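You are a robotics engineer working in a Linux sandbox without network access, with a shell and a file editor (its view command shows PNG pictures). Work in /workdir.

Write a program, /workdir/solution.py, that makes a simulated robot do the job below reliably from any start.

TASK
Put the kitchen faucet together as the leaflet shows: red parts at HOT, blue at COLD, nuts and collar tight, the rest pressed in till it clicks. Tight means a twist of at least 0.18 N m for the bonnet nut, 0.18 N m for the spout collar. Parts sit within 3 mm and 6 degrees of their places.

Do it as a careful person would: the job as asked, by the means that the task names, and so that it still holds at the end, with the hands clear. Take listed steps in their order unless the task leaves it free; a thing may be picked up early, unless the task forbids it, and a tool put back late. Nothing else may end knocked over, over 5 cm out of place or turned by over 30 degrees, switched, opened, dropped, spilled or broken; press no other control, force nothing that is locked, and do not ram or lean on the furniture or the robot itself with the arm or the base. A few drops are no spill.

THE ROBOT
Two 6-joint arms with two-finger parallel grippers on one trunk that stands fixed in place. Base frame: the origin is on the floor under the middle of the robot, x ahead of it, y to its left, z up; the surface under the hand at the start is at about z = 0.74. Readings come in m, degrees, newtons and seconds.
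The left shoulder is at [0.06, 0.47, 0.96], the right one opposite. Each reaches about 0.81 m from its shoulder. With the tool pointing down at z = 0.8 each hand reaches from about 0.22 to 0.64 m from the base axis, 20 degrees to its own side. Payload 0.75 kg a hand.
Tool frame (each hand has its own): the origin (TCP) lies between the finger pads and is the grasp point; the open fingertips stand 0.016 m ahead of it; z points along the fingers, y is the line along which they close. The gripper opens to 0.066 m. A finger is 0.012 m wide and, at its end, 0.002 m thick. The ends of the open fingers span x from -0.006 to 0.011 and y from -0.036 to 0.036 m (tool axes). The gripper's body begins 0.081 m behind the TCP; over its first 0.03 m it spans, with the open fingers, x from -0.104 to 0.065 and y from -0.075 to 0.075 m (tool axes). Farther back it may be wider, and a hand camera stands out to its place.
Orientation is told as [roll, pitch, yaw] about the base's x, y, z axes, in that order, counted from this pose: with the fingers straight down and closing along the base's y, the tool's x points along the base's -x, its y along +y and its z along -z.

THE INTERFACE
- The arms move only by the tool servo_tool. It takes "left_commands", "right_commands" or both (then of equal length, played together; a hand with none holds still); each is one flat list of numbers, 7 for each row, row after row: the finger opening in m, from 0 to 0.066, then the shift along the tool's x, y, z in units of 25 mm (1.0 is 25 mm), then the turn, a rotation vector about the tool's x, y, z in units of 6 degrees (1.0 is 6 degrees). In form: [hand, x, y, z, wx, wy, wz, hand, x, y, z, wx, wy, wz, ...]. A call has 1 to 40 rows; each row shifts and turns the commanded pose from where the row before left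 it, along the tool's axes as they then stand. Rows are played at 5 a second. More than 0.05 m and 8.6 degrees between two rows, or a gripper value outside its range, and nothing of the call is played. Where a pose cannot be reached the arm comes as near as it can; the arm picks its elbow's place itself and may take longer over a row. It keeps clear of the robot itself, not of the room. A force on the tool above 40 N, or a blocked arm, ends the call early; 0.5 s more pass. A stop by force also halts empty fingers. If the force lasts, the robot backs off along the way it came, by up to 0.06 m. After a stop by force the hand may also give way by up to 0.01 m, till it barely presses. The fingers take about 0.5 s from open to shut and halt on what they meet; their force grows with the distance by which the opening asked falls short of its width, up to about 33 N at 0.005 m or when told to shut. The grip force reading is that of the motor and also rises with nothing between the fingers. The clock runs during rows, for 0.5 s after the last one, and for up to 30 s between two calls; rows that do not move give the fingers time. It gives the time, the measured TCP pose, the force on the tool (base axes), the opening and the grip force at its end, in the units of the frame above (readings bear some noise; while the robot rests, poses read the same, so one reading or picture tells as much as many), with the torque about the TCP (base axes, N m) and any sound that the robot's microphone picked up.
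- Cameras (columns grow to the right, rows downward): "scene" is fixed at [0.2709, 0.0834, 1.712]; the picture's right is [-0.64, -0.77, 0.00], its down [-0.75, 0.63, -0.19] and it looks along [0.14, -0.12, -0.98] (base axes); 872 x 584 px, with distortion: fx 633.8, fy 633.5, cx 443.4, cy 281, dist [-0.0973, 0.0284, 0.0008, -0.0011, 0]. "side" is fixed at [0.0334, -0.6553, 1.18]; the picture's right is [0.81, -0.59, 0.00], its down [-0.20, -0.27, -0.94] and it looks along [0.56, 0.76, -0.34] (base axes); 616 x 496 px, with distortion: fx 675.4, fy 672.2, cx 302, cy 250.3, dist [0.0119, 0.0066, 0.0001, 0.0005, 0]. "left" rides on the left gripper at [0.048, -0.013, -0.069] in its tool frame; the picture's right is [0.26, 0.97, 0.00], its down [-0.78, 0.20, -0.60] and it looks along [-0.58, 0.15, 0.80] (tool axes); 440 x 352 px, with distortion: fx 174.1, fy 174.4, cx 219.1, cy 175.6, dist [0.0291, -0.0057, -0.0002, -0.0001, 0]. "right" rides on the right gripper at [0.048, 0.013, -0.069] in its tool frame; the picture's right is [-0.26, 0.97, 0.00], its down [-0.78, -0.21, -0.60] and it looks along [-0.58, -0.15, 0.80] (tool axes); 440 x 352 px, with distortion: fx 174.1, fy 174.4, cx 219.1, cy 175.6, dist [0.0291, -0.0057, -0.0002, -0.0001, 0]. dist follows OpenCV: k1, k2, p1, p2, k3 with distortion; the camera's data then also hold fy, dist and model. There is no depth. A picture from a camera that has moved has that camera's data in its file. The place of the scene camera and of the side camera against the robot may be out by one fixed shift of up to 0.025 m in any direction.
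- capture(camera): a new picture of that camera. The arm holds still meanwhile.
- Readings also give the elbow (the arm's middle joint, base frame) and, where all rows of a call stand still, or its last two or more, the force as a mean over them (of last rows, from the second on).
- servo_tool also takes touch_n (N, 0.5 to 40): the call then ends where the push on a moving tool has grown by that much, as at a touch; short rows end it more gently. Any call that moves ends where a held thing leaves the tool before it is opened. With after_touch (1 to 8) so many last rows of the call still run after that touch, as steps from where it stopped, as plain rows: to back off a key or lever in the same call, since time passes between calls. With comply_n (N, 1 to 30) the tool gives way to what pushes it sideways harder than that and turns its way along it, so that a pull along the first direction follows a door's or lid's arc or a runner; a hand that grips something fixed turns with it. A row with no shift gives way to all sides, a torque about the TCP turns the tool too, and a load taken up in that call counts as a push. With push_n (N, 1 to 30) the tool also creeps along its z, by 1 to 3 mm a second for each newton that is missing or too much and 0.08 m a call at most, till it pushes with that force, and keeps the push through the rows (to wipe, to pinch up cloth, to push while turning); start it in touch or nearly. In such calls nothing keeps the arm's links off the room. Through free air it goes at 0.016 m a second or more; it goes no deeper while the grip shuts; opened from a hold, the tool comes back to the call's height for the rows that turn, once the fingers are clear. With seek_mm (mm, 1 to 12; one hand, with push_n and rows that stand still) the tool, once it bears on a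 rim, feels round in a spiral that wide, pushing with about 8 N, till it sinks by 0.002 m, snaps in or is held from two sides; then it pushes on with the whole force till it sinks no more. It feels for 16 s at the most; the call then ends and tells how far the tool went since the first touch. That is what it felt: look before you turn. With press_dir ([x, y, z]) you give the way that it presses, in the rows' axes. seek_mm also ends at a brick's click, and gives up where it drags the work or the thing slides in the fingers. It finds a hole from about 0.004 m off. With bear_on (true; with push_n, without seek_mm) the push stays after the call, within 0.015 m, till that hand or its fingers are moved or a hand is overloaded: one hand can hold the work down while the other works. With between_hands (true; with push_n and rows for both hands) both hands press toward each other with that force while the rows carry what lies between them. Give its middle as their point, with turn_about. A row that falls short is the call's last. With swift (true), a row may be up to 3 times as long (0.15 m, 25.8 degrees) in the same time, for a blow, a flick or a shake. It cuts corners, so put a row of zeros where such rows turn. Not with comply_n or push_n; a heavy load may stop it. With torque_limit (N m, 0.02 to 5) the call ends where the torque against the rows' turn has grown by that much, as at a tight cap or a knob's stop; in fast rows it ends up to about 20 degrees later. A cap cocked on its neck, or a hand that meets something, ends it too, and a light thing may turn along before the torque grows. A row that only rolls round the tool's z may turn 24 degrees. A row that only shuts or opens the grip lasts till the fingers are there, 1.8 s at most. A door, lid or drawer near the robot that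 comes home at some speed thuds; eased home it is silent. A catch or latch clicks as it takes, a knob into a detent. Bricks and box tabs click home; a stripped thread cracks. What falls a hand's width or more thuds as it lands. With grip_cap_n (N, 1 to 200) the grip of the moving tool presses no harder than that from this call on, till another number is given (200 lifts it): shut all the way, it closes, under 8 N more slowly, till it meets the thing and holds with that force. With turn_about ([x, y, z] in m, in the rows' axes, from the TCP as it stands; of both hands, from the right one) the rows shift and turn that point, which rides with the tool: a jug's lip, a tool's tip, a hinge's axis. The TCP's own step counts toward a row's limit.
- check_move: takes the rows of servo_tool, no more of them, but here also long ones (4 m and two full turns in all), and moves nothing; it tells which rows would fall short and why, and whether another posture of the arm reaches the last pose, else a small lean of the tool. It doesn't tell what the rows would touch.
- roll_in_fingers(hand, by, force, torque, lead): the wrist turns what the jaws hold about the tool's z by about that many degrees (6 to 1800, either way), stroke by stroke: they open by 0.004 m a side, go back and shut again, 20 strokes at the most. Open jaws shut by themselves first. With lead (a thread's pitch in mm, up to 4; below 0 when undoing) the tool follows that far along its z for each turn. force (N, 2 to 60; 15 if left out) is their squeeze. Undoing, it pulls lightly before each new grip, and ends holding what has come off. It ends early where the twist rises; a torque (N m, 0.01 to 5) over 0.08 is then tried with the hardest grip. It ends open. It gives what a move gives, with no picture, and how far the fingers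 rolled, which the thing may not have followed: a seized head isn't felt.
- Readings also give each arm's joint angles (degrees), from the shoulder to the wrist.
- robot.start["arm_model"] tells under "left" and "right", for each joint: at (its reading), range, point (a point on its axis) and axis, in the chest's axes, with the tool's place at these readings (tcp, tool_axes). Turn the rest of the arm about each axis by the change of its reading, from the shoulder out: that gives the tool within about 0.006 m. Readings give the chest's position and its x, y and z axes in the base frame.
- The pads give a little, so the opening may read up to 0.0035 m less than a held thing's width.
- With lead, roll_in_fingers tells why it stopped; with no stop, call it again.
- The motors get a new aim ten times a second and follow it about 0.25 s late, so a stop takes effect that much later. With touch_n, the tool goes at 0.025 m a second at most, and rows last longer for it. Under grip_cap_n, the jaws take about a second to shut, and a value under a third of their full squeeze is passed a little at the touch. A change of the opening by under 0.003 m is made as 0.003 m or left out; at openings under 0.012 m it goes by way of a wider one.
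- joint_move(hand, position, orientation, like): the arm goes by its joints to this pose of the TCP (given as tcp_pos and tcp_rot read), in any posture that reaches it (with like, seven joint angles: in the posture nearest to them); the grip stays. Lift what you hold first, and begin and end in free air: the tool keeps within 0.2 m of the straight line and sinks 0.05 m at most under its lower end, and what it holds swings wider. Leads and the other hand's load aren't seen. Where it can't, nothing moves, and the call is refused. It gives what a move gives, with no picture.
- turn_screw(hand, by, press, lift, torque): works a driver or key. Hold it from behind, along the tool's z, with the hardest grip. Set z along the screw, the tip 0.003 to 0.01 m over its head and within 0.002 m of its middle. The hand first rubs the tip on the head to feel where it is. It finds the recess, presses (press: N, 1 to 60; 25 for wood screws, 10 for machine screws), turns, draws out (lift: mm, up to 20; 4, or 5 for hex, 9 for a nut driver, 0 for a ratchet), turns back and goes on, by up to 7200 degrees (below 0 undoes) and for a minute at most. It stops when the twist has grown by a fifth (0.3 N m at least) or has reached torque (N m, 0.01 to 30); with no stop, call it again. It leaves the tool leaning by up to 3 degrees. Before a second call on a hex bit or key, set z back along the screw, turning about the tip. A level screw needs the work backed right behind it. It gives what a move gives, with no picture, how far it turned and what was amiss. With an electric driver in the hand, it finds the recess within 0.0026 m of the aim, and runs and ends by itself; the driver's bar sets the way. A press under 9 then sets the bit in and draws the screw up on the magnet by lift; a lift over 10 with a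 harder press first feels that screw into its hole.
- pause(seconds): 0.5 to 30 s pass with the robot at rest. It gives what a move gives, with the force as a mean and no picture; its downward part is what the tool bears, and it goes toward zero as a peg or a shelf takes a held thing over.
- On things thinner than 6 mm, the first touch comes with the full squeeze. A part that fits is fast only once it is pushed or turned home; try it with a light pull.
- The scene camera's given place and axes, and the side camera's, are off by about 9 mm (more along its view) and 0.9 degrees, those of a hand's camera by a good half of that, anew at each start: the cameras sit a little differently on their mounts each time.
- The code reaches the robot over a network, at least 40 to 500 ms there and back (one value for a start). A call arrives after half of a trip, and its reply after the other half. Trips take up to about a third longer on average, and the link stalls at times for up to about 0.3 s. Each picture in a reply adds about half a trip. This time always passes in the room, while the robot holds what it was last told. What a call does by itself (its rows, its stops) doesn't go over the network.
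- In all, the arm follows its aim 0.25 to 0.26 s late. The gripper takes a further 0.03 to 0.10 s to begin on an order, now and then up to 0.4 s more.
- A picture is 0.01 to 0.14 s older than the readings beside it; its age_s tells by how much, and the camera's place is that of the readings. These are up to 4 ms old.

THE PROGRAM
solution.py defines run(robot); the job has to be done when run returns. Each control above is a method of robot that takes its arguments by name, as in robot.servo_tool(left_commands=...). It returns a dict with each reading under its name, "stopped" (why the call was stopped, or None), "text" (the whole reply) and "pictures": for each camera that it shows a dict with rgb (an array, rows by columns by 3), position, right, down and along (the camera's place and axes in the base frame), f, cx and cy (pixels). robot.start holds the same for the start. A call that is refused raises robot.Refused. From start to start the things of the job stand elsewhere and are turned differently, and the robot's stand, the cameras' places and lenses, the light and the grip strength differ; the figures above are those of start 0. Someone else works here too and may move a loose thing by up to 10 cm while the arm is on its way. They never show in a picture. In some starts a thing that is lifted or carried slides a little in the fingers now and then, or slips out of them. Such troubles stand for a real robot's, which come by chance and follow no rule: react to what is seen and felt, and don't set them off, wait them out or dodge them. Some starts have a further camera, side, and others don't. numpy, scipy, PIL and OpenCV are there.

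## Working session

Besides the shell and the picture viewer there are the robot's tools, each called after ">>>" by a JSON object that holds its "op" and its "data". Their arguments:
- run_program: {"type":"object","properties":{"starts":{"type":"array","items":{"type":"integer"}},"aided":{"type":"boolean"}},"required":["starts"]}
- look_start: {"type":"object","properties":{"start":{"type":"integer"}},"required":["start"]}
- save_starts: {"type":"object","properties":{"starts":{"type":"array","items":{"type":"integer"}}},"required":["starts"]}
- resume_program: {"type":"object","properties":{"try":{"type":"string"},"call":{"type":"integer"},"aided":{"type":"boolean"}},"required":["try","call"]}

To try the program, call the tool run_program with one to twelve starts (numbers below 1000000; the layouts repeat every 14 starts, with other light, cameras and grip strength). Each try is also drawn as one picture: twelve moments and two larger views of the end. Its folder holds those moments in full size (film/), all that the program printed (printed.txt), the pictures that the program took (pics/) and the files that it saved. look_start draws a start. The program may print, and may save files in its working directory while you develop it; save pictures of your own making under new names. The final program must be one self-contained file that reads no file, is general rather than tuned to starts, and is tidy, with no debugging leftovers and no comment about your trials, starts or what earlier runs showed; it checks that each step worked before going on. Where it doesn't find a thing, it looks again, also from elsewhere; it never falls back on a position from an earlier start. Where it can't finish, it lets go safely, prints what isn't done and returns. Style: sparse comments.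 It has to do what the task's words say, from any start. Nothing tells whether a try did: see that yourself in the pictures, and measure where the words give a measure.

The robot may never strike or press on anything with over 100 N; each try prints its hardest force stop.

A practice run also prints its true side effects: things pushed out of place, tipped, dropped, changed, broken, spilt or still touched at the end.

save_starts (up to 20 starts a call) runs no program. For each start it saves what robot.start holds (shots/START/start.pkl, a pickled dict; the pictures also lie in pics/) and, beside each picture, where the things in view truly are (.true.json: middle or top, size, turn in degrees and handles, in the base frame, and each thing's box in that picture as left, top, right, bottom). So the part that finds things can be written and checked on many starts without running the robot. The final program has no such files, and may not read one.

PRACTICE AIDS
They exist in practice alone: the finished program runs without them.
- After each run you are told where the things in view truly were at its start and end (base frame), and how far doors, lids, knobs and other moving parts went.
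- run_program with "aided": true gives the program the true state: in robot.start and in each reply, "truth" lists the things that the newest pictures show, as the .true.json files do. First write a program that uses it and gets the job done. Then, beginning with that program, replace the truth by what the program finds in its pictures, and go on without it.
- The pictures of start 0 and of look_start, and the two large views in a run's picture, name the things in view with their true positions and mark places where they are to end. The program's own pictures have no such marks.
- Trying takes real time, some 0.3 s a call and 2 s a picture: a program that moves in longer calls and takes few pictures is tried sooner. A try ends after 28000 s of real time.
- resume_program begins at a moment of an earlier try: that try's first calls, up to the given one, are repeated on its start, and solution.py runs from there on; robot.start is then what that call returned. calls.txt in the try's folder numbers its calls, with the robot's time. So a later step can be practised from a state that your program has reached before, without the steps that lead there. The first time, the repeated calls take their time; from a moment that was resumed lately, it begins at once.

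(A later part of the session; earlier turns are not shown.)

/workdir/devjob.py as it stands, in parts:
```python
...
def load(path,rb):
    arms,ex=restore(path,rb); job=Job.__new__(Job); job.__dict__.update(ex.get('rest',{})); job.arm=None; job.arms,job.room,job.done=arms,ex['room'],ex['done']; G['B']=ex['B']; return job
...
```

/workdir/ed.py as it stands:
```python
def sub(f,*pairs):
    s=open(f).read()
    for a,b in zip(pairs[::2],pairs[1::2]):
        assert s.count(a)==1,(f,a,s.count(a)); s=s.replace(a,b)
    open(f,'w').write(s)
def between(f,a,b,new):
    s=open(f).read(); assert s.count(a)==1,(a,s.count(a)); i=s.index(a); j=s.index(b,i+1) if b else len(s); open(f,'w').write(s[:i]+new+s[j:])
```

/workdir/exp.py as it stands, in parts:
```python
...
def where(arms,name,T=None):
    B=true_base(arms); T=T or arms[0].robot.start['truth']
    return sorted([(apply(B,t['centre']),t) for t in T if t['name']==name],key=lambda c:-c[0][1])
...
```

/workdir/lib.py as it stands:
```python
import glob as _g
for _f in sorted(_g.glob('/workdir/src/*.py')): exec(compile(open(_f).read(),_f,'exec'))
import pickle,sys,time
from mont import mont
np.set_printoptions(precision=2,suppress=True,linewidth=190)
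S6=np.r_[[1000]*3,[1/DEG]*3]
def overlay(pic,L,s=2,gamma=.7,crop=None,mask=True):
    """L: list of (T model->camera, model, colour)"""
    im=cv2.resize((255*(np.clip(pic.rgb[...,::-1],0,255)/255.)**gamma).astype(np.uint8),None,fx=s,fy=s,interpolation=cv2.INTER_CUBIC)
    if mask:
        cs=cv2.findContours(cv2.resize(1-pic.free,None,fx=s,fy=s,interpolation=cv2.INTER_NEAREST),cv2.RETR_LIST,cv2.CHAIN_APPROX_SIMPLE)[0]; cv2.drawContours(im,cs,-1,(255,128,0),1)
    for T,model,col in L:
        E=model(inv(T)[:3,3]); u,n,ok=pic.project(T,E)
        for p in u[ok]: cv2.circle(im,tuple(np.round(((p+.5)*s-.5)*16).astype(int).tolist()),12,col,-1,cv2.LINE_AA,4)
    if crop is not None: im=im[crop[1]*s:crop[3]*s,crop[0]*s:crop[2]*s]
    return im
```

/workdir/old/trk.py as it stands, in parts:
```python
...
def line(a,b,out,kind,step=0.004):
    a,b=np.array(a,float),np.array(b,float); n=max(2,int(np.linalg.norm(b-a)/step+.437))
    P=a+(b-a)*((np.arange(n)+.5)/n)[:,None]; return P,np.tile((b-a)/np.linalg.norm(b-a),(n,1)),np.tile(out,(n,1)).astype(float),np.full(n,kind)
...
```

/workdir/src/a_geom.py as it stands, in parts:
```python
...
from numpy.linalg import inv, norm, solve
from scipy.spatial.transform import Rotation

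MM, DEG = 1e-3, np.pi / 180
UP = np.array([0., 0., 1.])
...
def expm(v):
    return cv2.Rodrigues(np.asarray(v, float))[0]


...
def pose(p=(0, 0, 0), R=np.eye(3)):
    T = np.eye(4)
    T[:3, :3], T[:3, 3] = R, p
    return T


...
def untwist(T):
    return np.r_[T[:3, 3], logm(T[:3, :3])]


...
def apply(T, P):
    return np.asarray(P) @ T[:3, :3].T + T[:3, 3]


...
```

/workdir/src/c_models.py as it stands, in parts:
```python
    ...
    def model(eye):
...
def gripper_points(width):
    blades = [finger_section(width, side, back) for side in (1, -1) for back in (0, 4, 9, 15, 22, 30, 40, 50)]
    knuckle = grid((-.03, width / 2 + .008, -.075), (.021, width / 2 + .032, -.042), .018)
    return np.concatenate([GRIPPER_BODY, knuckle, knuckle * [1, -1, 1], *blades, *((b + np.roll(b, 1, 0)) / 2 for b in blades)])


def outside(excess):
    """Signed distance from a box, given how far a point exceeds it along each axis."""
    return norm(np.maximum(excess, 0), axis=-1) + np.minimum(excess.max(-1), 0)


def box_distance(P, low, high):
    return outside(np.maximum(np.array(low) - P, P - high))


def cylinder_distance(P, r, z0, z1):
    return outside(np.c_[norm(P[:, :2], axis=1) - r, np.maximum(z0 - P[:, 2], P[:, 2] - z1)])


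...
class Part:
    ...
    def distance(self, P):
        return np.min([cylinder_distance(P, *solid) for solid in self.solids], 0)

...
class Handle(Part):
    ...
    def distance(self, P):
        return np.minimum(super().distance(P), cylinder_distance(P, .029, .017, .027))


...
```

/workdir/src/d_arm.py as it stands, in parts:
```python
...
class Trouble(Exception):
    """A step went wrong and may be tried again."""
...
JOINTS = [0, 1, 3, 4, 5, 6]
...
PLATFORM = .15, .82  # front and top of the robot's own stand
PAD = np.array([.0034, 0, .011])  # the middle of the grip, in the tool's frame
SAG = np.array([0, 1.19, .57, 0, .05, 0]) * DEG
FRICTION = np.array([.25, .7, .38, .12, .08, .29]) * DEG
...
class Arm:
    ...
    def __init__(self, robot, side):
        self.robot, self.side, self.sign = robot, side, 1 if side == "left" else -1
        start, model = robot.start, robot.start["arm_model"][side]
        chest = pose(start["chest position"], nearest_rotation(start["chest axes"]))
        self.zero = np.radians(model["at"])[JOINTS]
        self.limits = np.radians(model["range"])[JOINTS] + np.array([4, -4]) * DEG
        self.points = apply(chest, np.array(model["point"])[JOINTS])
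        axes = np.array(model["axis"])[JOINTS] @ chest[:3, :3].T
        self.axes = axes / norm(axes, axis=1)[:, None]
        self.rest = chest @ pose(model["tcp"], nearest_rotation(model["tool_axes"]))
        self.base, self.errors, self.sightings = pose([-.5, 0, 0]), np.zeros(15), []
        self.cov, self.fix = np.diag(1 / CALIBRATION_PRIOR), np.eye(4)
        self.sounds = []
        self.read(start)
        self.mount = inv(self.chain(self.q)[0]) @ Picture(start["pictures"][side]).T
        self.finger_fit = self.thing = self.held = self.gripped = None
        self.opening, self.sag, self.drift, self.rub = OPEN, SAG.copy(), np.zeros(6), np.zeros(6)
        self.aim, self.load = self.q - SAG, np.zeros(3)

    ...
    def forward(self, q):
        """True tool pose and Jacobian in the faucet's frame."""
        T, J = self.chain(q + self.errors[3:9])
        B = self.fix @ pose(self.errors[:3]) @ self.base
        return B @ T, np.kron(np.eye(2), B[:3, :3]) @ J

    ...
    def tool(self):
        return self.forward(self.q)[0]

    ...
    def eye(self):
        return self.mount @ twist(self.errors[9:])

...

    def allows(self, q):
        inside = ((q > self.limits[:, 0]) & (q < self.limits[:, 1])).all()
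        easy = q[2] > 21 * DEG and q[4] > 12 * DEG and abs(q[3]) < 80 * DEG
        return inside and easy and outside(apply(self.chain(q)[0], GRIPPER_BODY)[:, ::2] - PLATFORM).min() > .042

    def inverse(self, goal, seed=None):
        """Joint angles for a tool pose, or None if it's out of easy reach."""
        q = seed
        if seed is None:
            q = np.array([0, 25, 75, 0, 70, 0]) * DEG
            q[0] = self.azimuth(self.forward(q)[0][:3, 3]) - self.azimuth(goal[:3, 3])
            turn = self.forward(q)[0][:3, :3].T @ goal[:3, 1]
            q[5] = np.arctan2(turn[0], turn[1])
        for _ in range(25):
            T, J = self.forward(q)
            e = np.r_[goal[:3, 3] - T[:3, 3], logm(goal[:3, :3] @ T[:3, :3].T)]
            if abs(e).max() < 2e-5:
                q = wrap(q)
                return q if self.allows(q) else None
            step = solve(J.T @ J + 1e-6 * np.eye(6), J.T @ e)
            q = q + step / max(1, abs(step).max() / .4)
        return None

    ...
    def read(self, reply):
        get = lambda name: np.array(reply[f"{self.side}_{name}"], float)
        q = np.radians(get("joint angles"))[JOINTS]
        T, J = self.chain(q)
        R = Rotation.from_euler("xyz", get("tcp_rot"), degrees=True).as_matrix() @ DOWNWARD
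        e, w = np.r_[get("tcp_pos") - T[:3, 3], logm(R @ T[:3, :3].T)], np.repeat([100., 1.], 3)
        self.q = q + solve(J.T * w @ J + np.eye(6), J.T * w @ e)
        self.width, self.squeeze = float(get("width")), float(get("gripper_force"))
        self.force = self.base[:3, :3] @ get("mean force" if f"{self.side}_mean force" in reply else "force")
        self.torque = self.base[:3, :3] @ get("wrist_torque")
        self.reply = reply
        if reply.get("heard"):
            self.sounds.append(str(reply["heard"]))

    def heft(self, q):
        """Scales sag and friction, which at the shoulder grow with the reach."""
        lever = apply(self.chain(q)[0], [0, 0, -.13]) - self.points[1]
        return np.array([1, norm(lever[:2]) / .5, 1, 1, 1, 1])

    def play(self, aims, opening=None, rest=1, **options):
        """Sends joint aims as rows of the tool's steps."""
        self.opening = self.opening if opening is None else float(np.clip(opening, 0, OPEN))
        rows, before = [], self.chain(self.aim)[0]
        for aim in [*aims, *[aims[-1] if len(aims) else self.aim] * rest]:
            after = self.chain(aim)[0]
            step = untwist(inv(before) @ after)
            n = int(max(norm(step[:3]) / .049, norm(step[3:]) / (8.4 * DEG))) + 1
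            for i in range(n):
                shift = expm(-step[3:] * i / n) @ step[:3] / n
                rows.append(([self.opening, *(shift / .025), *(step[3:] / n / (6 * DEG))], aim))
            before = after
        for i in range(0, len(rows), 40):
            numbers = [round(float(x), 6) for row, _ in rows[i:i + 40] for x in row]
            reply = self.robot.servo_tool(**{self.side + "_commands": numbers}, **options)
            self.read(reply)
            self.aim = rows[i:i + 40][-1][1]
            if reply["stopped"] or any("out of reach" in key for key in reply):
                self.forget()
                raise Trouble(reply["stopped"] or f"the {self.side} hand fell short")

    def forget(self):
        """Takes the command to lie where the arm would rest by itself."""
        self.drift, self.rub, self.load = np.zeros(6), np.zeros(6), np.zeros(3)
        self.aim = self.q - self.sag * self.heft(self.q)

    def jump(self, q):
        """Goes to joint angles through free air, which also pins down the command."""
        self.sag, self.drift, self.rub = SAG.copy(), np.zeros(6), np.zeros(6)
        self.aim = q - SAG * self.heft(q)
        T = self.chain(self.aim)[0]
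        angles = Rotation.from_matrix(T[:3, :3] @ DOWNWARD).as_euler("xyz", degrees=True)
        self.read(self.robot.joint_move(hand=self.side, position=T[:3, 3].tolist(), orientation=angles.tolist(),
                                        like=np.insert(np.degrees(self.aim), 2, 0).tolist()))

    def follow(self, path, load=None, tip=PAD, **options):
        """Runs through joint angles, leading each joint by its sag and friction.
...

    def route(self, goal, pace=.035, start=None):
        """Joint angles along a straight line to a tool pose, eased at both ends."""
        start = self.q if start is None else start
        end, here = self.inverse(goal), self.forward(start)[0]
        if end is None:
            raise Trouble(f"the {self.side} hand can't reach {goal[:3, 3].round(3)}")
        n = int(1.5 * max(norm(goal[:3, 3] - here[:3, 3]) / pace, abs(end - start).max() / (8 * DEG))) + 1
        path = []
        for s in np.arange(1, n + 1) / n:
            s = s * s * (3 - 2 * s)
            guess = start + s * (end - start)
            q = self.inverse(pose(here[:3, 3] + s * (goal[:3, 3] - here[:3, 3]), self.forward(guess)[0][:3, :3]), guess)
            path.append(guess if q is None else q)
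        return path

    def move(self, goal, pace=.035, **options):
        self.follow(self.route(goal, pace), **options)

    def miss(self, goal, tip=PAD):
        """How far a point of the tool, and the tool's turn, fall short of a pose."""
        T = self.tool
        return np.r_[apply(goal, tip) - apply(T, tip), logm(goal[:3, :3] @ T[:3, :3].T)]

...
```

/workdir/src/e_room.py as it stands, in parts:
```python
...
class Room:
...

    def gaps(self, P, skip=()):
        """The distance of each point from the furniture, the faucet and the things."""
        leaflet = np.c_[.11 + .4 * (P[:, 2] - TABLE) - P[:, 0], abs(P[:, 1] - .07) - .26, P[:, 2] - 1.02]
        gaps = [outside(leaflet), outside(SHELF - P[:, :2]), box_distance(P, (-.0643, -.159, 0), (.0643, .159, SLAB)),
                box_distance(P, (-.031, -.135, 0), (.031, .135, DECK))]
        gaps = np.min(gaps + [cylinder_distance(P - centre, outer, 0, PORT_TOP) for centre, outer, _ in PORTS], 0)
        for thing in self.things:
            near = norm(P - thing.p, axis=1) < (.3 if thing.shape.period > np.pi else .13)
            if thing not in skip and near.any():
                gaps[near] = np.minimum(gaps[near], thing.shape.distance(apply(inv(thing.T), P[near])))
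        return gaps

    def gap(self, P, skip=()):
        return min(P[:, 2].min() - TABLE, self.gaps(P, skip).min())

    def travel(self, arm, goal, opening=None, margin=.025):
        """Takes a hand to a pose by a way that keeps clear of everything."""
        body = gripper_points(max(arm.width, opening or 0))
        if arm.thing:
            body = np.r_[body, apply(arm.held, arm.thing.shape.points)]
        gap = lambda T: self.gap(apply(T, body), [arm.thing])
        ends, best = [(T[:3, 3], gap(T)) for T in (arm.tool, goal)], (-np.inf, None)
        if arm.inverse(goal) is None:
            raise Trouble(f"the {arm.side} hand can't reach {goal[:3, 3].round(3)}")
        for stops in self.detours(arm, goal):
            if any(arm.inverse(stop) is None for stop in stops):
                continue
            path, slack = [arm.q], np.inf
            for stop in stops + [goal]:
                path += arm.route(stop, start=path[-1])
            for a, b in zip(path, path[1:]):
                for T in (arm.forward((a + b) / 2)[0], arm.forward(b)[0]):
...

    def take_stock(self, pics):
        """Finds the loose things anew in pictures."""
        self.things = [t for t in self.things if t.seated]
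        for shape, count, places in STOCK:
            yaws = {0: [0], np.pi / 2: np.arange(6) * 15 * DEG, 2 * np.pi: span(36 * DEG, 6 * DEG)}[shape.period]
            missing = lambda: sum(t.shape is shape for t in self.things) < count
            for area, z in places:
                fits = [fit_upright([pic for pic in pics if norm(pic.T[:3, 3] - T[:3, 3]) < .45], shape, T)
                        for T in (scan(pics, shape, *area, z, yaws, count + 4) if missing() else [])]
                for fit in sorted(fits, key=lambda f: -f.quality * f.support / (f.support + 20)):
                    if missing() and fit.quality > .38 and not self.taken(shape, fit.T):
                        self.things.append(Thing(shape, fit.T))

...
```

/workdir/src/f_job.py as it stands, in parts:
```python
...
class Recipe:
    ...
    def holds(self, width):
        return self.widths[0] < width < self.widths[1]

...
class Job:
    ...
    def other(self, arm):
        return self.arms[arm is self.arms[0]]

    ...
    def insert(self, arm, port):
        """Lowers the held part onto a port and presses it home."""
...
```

```bash
cd /workdir && cp -r src old/src_027 && python - <<'E'
from ed import *
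sub('src/a_geom.py','''from scipy.spatial.transform import Rotation
''','''from scipy.sparse.csgraph import dijkstra
from scipy.spatial.transform import Rotation
''')
f='src/d_arm.py'
between(f,'    def allows(self, q):','    def inverse(','''    def allows(self, q, spare=0):
        """Tells whether a posture keeps off the joints' ends, the singular postures and the robot's stand."""
        slack = min(*(q - self.limits[:, 0]), *(self.limits[:, 1] - q), q[2] - 17 * DEG, q[4] - 9 * DEG, 84 * DEG - abs(q[3]))
        return slack > spare * 5 * DEG and outside(apply(self.chain(q)[0], GRIPPER_BODY)[:, ::2] - PLATFORM).min() > .039 + spare * .007

    def outline(self, q, body):
        """Where points that ride on the tool lie, and some round the forearm."""
        T, J = self.forward(q)
        forearm = apply(T, WRIST) - np.arange(0, .24, .025)[:, None] * J[3:, 3]
        return np.concatenate([apply(T, body), *(forearm + .035 * d for d in np.r_[np.eye(3)[:2], -np.eye(3)])])

''')
sub(f,'''PAD = np.array([.0034, 0, .011])  # the middle of the grip, in the tool's frame
''','''PAD, WRIST = np.array([.0034, 0, .011]), np.array([0, 0, -.2])  # the middle of the grip and of the wrist, in the tool's frame
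''',
'''np.radians(model["range"])[JOINTS] + np.array([4, -4]) * DEG''','''np.radians(model["range"])[JOINTS] + np.array([3, -3]) * DEG''',
'''            numbers = [round(float(x), 6) for row, _ in rows[i:i + 40] for x in row]
            reply = self.robot.servo_tool(**{self.side + "_commands": numbers}, **options)
            self.read(reply)
            self.aim = rows[i:i + 40][-1][1]
            if reply["stopped"] or any("out of reach" in key for key in reply):
                self.forget()
                raise Trouble(reply["stopped"] or f"the {self.side} hand fell short")

    def forget(self):
        """Takes the command to lie where the arm would rest by itself."""
        self.drift, self.rub, self.load = np.zeros(6), np.zeros(6), np.zeros(3)
        self.aim = self.q - self.sag * self.heft(self.q)

    def jump(self, q):
        """Goes to joint angles through free air, which also pins down the command."""
        self.sag, self.drift, self.rub = SAG.copy(), np.zeros(6), np.zeros(6)
''','''            reply = self.servo([round(float(x), 6) for row, _ in rows[i:i + 40] for x in row], **options)
            self.aim = rows[i:i + 40][-1][1]
            if reply["stopped"] or any("out of reach" in key for key in reply):
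                self.jump(self.q)
                raise Trouble(reply["stopped"] or f"the {self.side} hand fell short")

    def servo(self, numbers, **options):
        reply = self.robot.servo_tool(**{self.side + "_commands": numbers}, **options)
        self.read(reply)
        return reply

    def seek(self):
        """Has the robot feel round for the hole under what the hand holds."""
        self.servo([self.opening, 0, 0, 0, 0, 0, 0] * 3, push_n=5, seek_mm=4, press_dir=(-self.tool[2, :3]).tolist())
        self.jump(self.q)

    def jump(self, q):
        """Goes straight to joint angles, which also pins down the command."""
        self.drift, self.rub, self.load = np.zeros(6), np.zeros(6), np.zeros(3)
''',
'''        self.aim = q - SAG * self.heft(q)
        T = self.chain(self.aim)[0]''','''        self.aim = q - self.sag * self.heft(q)
        T = self.chain(self.aim)[0]''',
'''        self.sounds = []
        self.read(start)''','''        self.sounds = []
        self.read(start)''',
'''        self.reply = reply
''','''        self.reply = reply
''')
between(f,'    def route(self, goal','    def move(','''    def reach(self, goal):
        q = self.inverse(goal)
        if q is None:
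            raise Trouble(f"the {self.side} hand can't reach {goal[:3, 3].round(3)}")
        return q

    def swing(self, start, end, pace):
        """Joint angles from one posture to another, eased at both ends, and how far along each is."""
        way = norm((self.forward(end)[0] - self.forward(start)[0])[:3, 3])
        s = np.linspace(0, 1, int(1.5 * max(way / pace, abs(end - start).max() / (8 * DEG))) + 2)[1:]
        s = s * s * (3 - 2 * s)
        return start + s[:, None] * (end - start), s

''')
between(f,'    def move(self, goal','    def miss(','''    def move(self, goal, pace, **options):
        """Goes to a tool pose in a straight line."""
        here, path = self.tool[:3, 3], []
        for guess, s in zip(*self.swing(self.q, self.reach(goal), pace)):
            q = self.inverse(pose(here + s * (goal[:3, 3] - here), self.forward(guess)[0][:3, :3]), guess)
            path.append(guess if q is None else q)
        self.follow(path, **options)

''')

f='src/e_room.py'
between(f,'    def gaps(self, P','    def take_stock(','''    def gaps(self, P, skip=()):
        """The distance of each point from the furniture, the faucet and the things, but for the table."""
        leaflet = np.c_[.11 + .4 * (P[:, 2] - TABLE) - P[:, 0], abs(P[:, 1] - .07) - .26, P[:, 2] - 1.02]
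        gaps = [outside(leaflet), outside(SHELF - P[:, :2]), box_distance(P, (-.0643, -.159, 0), (.0643, .159, SLAB)),
                box_distance(P, (-.031, -.135, 0), (.031, .135, DECK))]
        gaps = np.min(gaps + [cylinder_distance(P - centre, outer, 0, PORT_TOP) for centre, outer, _ in PORTS], 0)
        for thing in self.things:
            near = abs(P - thing.p).max(1) < (.3 if thing.shape.period > np.pi else .11)
            if thing not in skip and near.any():
                gaps[near] = np.minimum(gaps[near], thing.shape.distance(apply(inv(thing.T), P[near])))
        return gaps

    def strain(self, arm, poses, opening, skip=()):
        """How awkward and how cramped the worst of some poses of a hand is."""
        body, worst, q = gripper_points(opening), 0., None
        for T in poses:
            q = arm.inverse(T, q) if T[2, 2] < -.4 else None
            if q is None or not arm.allows(q, 1):
                return np.inf
            P = arm.outline(q, body)
            behind = np.minimum(norm(P - T[:3, 3], axis=1), .15)
            gap = (np.minimum(self.gaps(P + 4 * MM * UP, skip), P[:, 2] + 5 * MM - TABLE) - .03 * behind).min()
            if gap < -.002:
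                return np.inf
            terms = [max(0, 66 * DEG - q[2]) / (15 * DEG), q[3] / (60 * DEG), q[5] / (100 * DEG),
                     np.arccos(-T[2, 2]) / (40 * DEG), max(0, .012 - gap) / .004]
            failures = sum(norm(untwist(inv(T) @ bad) / np.repeat([.04, 12 * DEG], 3)) < 1 for bad in arm.failures)
            worst = max(worst, norm(terms) ** 2 + 4 * failures)
        return worst

''')
open(f,'a').write('''

class Roadmap:
    """Finds a way between two postures of an arm that keeps clear of everything."""

    LEVERS = np.array([.6, .55, .45, .22, .22, .12])

    def __init__(self, room, arm, end, opening, other):
        self.room, self.arm, self.other, self.nodes = room, arm, inv(other.tool), [arm.q, end]
        self.body = gripper_points(opening)
        if arm.thing:
            self.body = np.r_[self.body, apply(arm.held, arm.thing.shape.points)]
        self.ends = [(P, self.gaps(P)) for P in (arm.outline(q, self.body) for q in self.nodes)]
        self.edges = {}

    def gaps(self, P):
        hand = box_distance(apply(self.other, P), GRIPPER_BODY.min(0), [*GRIPPER_BODY.max(0)[:2], .016])
        return np.minimum(np.minimum(self.room.gaps(P, [self.arm.thing]), hand), P[:, 2] - TABLE)

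    def toll(self, postures):
        """The price of being near things in each posture. What is near at an end needs only draw away."""
        P = np.array([self.arm.outline(q, self.body) for q in postures])
        gaps = self.gaps(P.reshape(-1, 3)).reshape(P.shape[:2])
        enough = np.minimum(*(gap - MM + .2 * norm(P - Q, axis=2) for Q, gap in self.ends))
        lack = lambda margin: np.maximum(np.minimum(enough, margin) - gaps, 0).max(1)
        return np.where(lack(.006) > 0, np.inf, (lack(.03) / .008) ** 2)

    def price(self, a, b):
        length = norm((b - a) * self.LEVERS)
        for n in (3, int(length / .012) + 1):
            postures = a + (np.arange(n)[:, None] + .5) / n * (b - a)
            toll = self.toll(postures).mean() if all(map(self.arm.allows, postures[n // 6::n // 3 + 1])) else np.inf
            if toll == np.inf:
                return toll
        return .03 + length * (1 + toll)

    def grow(self, count, random):
        """Adds postures off the straight way, mostly over and in front of its ends."""
        for _ in range(count):
            q = self.nodes[0] + np.clip(random.uniform(-.7, 1.7), 0, 1) * (self.nodes[1] - self.nodes[0])
            T, far = self.arm.forward(q)[0], random.uniform(.02, .13)
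            shift = random.normal([-.4, .2 * self.arm.sign, .6], .6) * far
            turn = random.normal(0, 1, 3) * [1.2, 1.2, 3] * far * random.integers(2)
            q = self.arm.inverse(pose(T[:3, 3] + shift, expm(turn) @ T[:3, :3]), q)
            if q is not None and self.arm.allows(q, .5) and self.toll([q])[0] < 6:
                self.nodes.append(q)

    def cheapest(self, patience):
        """The cheapest chain of nodes. An edge is only priced once a promising chain uses it."""
        nodes, best = np.array(self.nodes), (np.inf, [])
        tolls = self.toll(nodes)
        prices = .03 + norm((nodes[:, None] - nodes) * self.LEVERS, axis=2) * (1.1 + (tolls[:, None] + tolls) / 2)
        for edge, price in self.edges.items():
            prices[edge] = price
        for _ in range(patience):
            totals, before = dijkstra(prices, indices=0, return_predecessors=True)
            if totals[1] >= best[0]:
                break
            chain = [1]
            while chain[0]:
                chain.insert(0, before[chain[0]])
            for edge in zip(chain, chain[1:]):
                if edge not in self.edges:
                    prices[edge] = self.edges[edge] = self.price(*nodes[list(edge)])
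                if prices[edge] == np.inf:
                    break
            best = min(best, (prices[chain[:-1], chain[1:]].sum(), chain))
        return best[0], nodes[best[1]]

    def find(self):
        """Joint angles along the way, closer together where it's tight."""
        random, length = np.random.default_rng(len(self.arm.sightings)), norm((self.nodes[1] - self.nodes[0]) * self.LEVERS)
        price, chain = self.cheapest(1)
        for count, fair in ((60, 1.3), (80, 4), (160, np.inf)):
            if price >= fair * (length + .05):
                self.grow(count, random)
                price, chain = min((price, chain), self.cheapest(2 * count), key=lambda way: way[0])
        paces = [.035 / np.sqrt(1 + min(self.toll(np.linspace(a, b, 7)).max(), 8)) for a, b in zip(chain, chain[1:])]
        return [q for a, b, pace in zip(chain, chain[1:], paces) for q in self.arm.swing(a, b, pace)[0]]
''')
sub('src/d_arm.py','''        self.sounds = []
        self.read(start)''','''        self.sounds, self.failures = [], []
        self.read(start)''')
E
python - <<'E'
import sys; sys.path.insert(0,'/workdir')
from devjob import *
class R: pass
job=load('/workdir/runs/027_start41/ck_7.pkl',R())
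for a in job.arms: print(a.axes[3]@(a.points[4]-a.points[2]), a.axes[3])
E
```

```text
-0.30006048738016544 [-0.63  0.78  0.09]
0.3000013356664462 [0.49 0.86 0.16]
```

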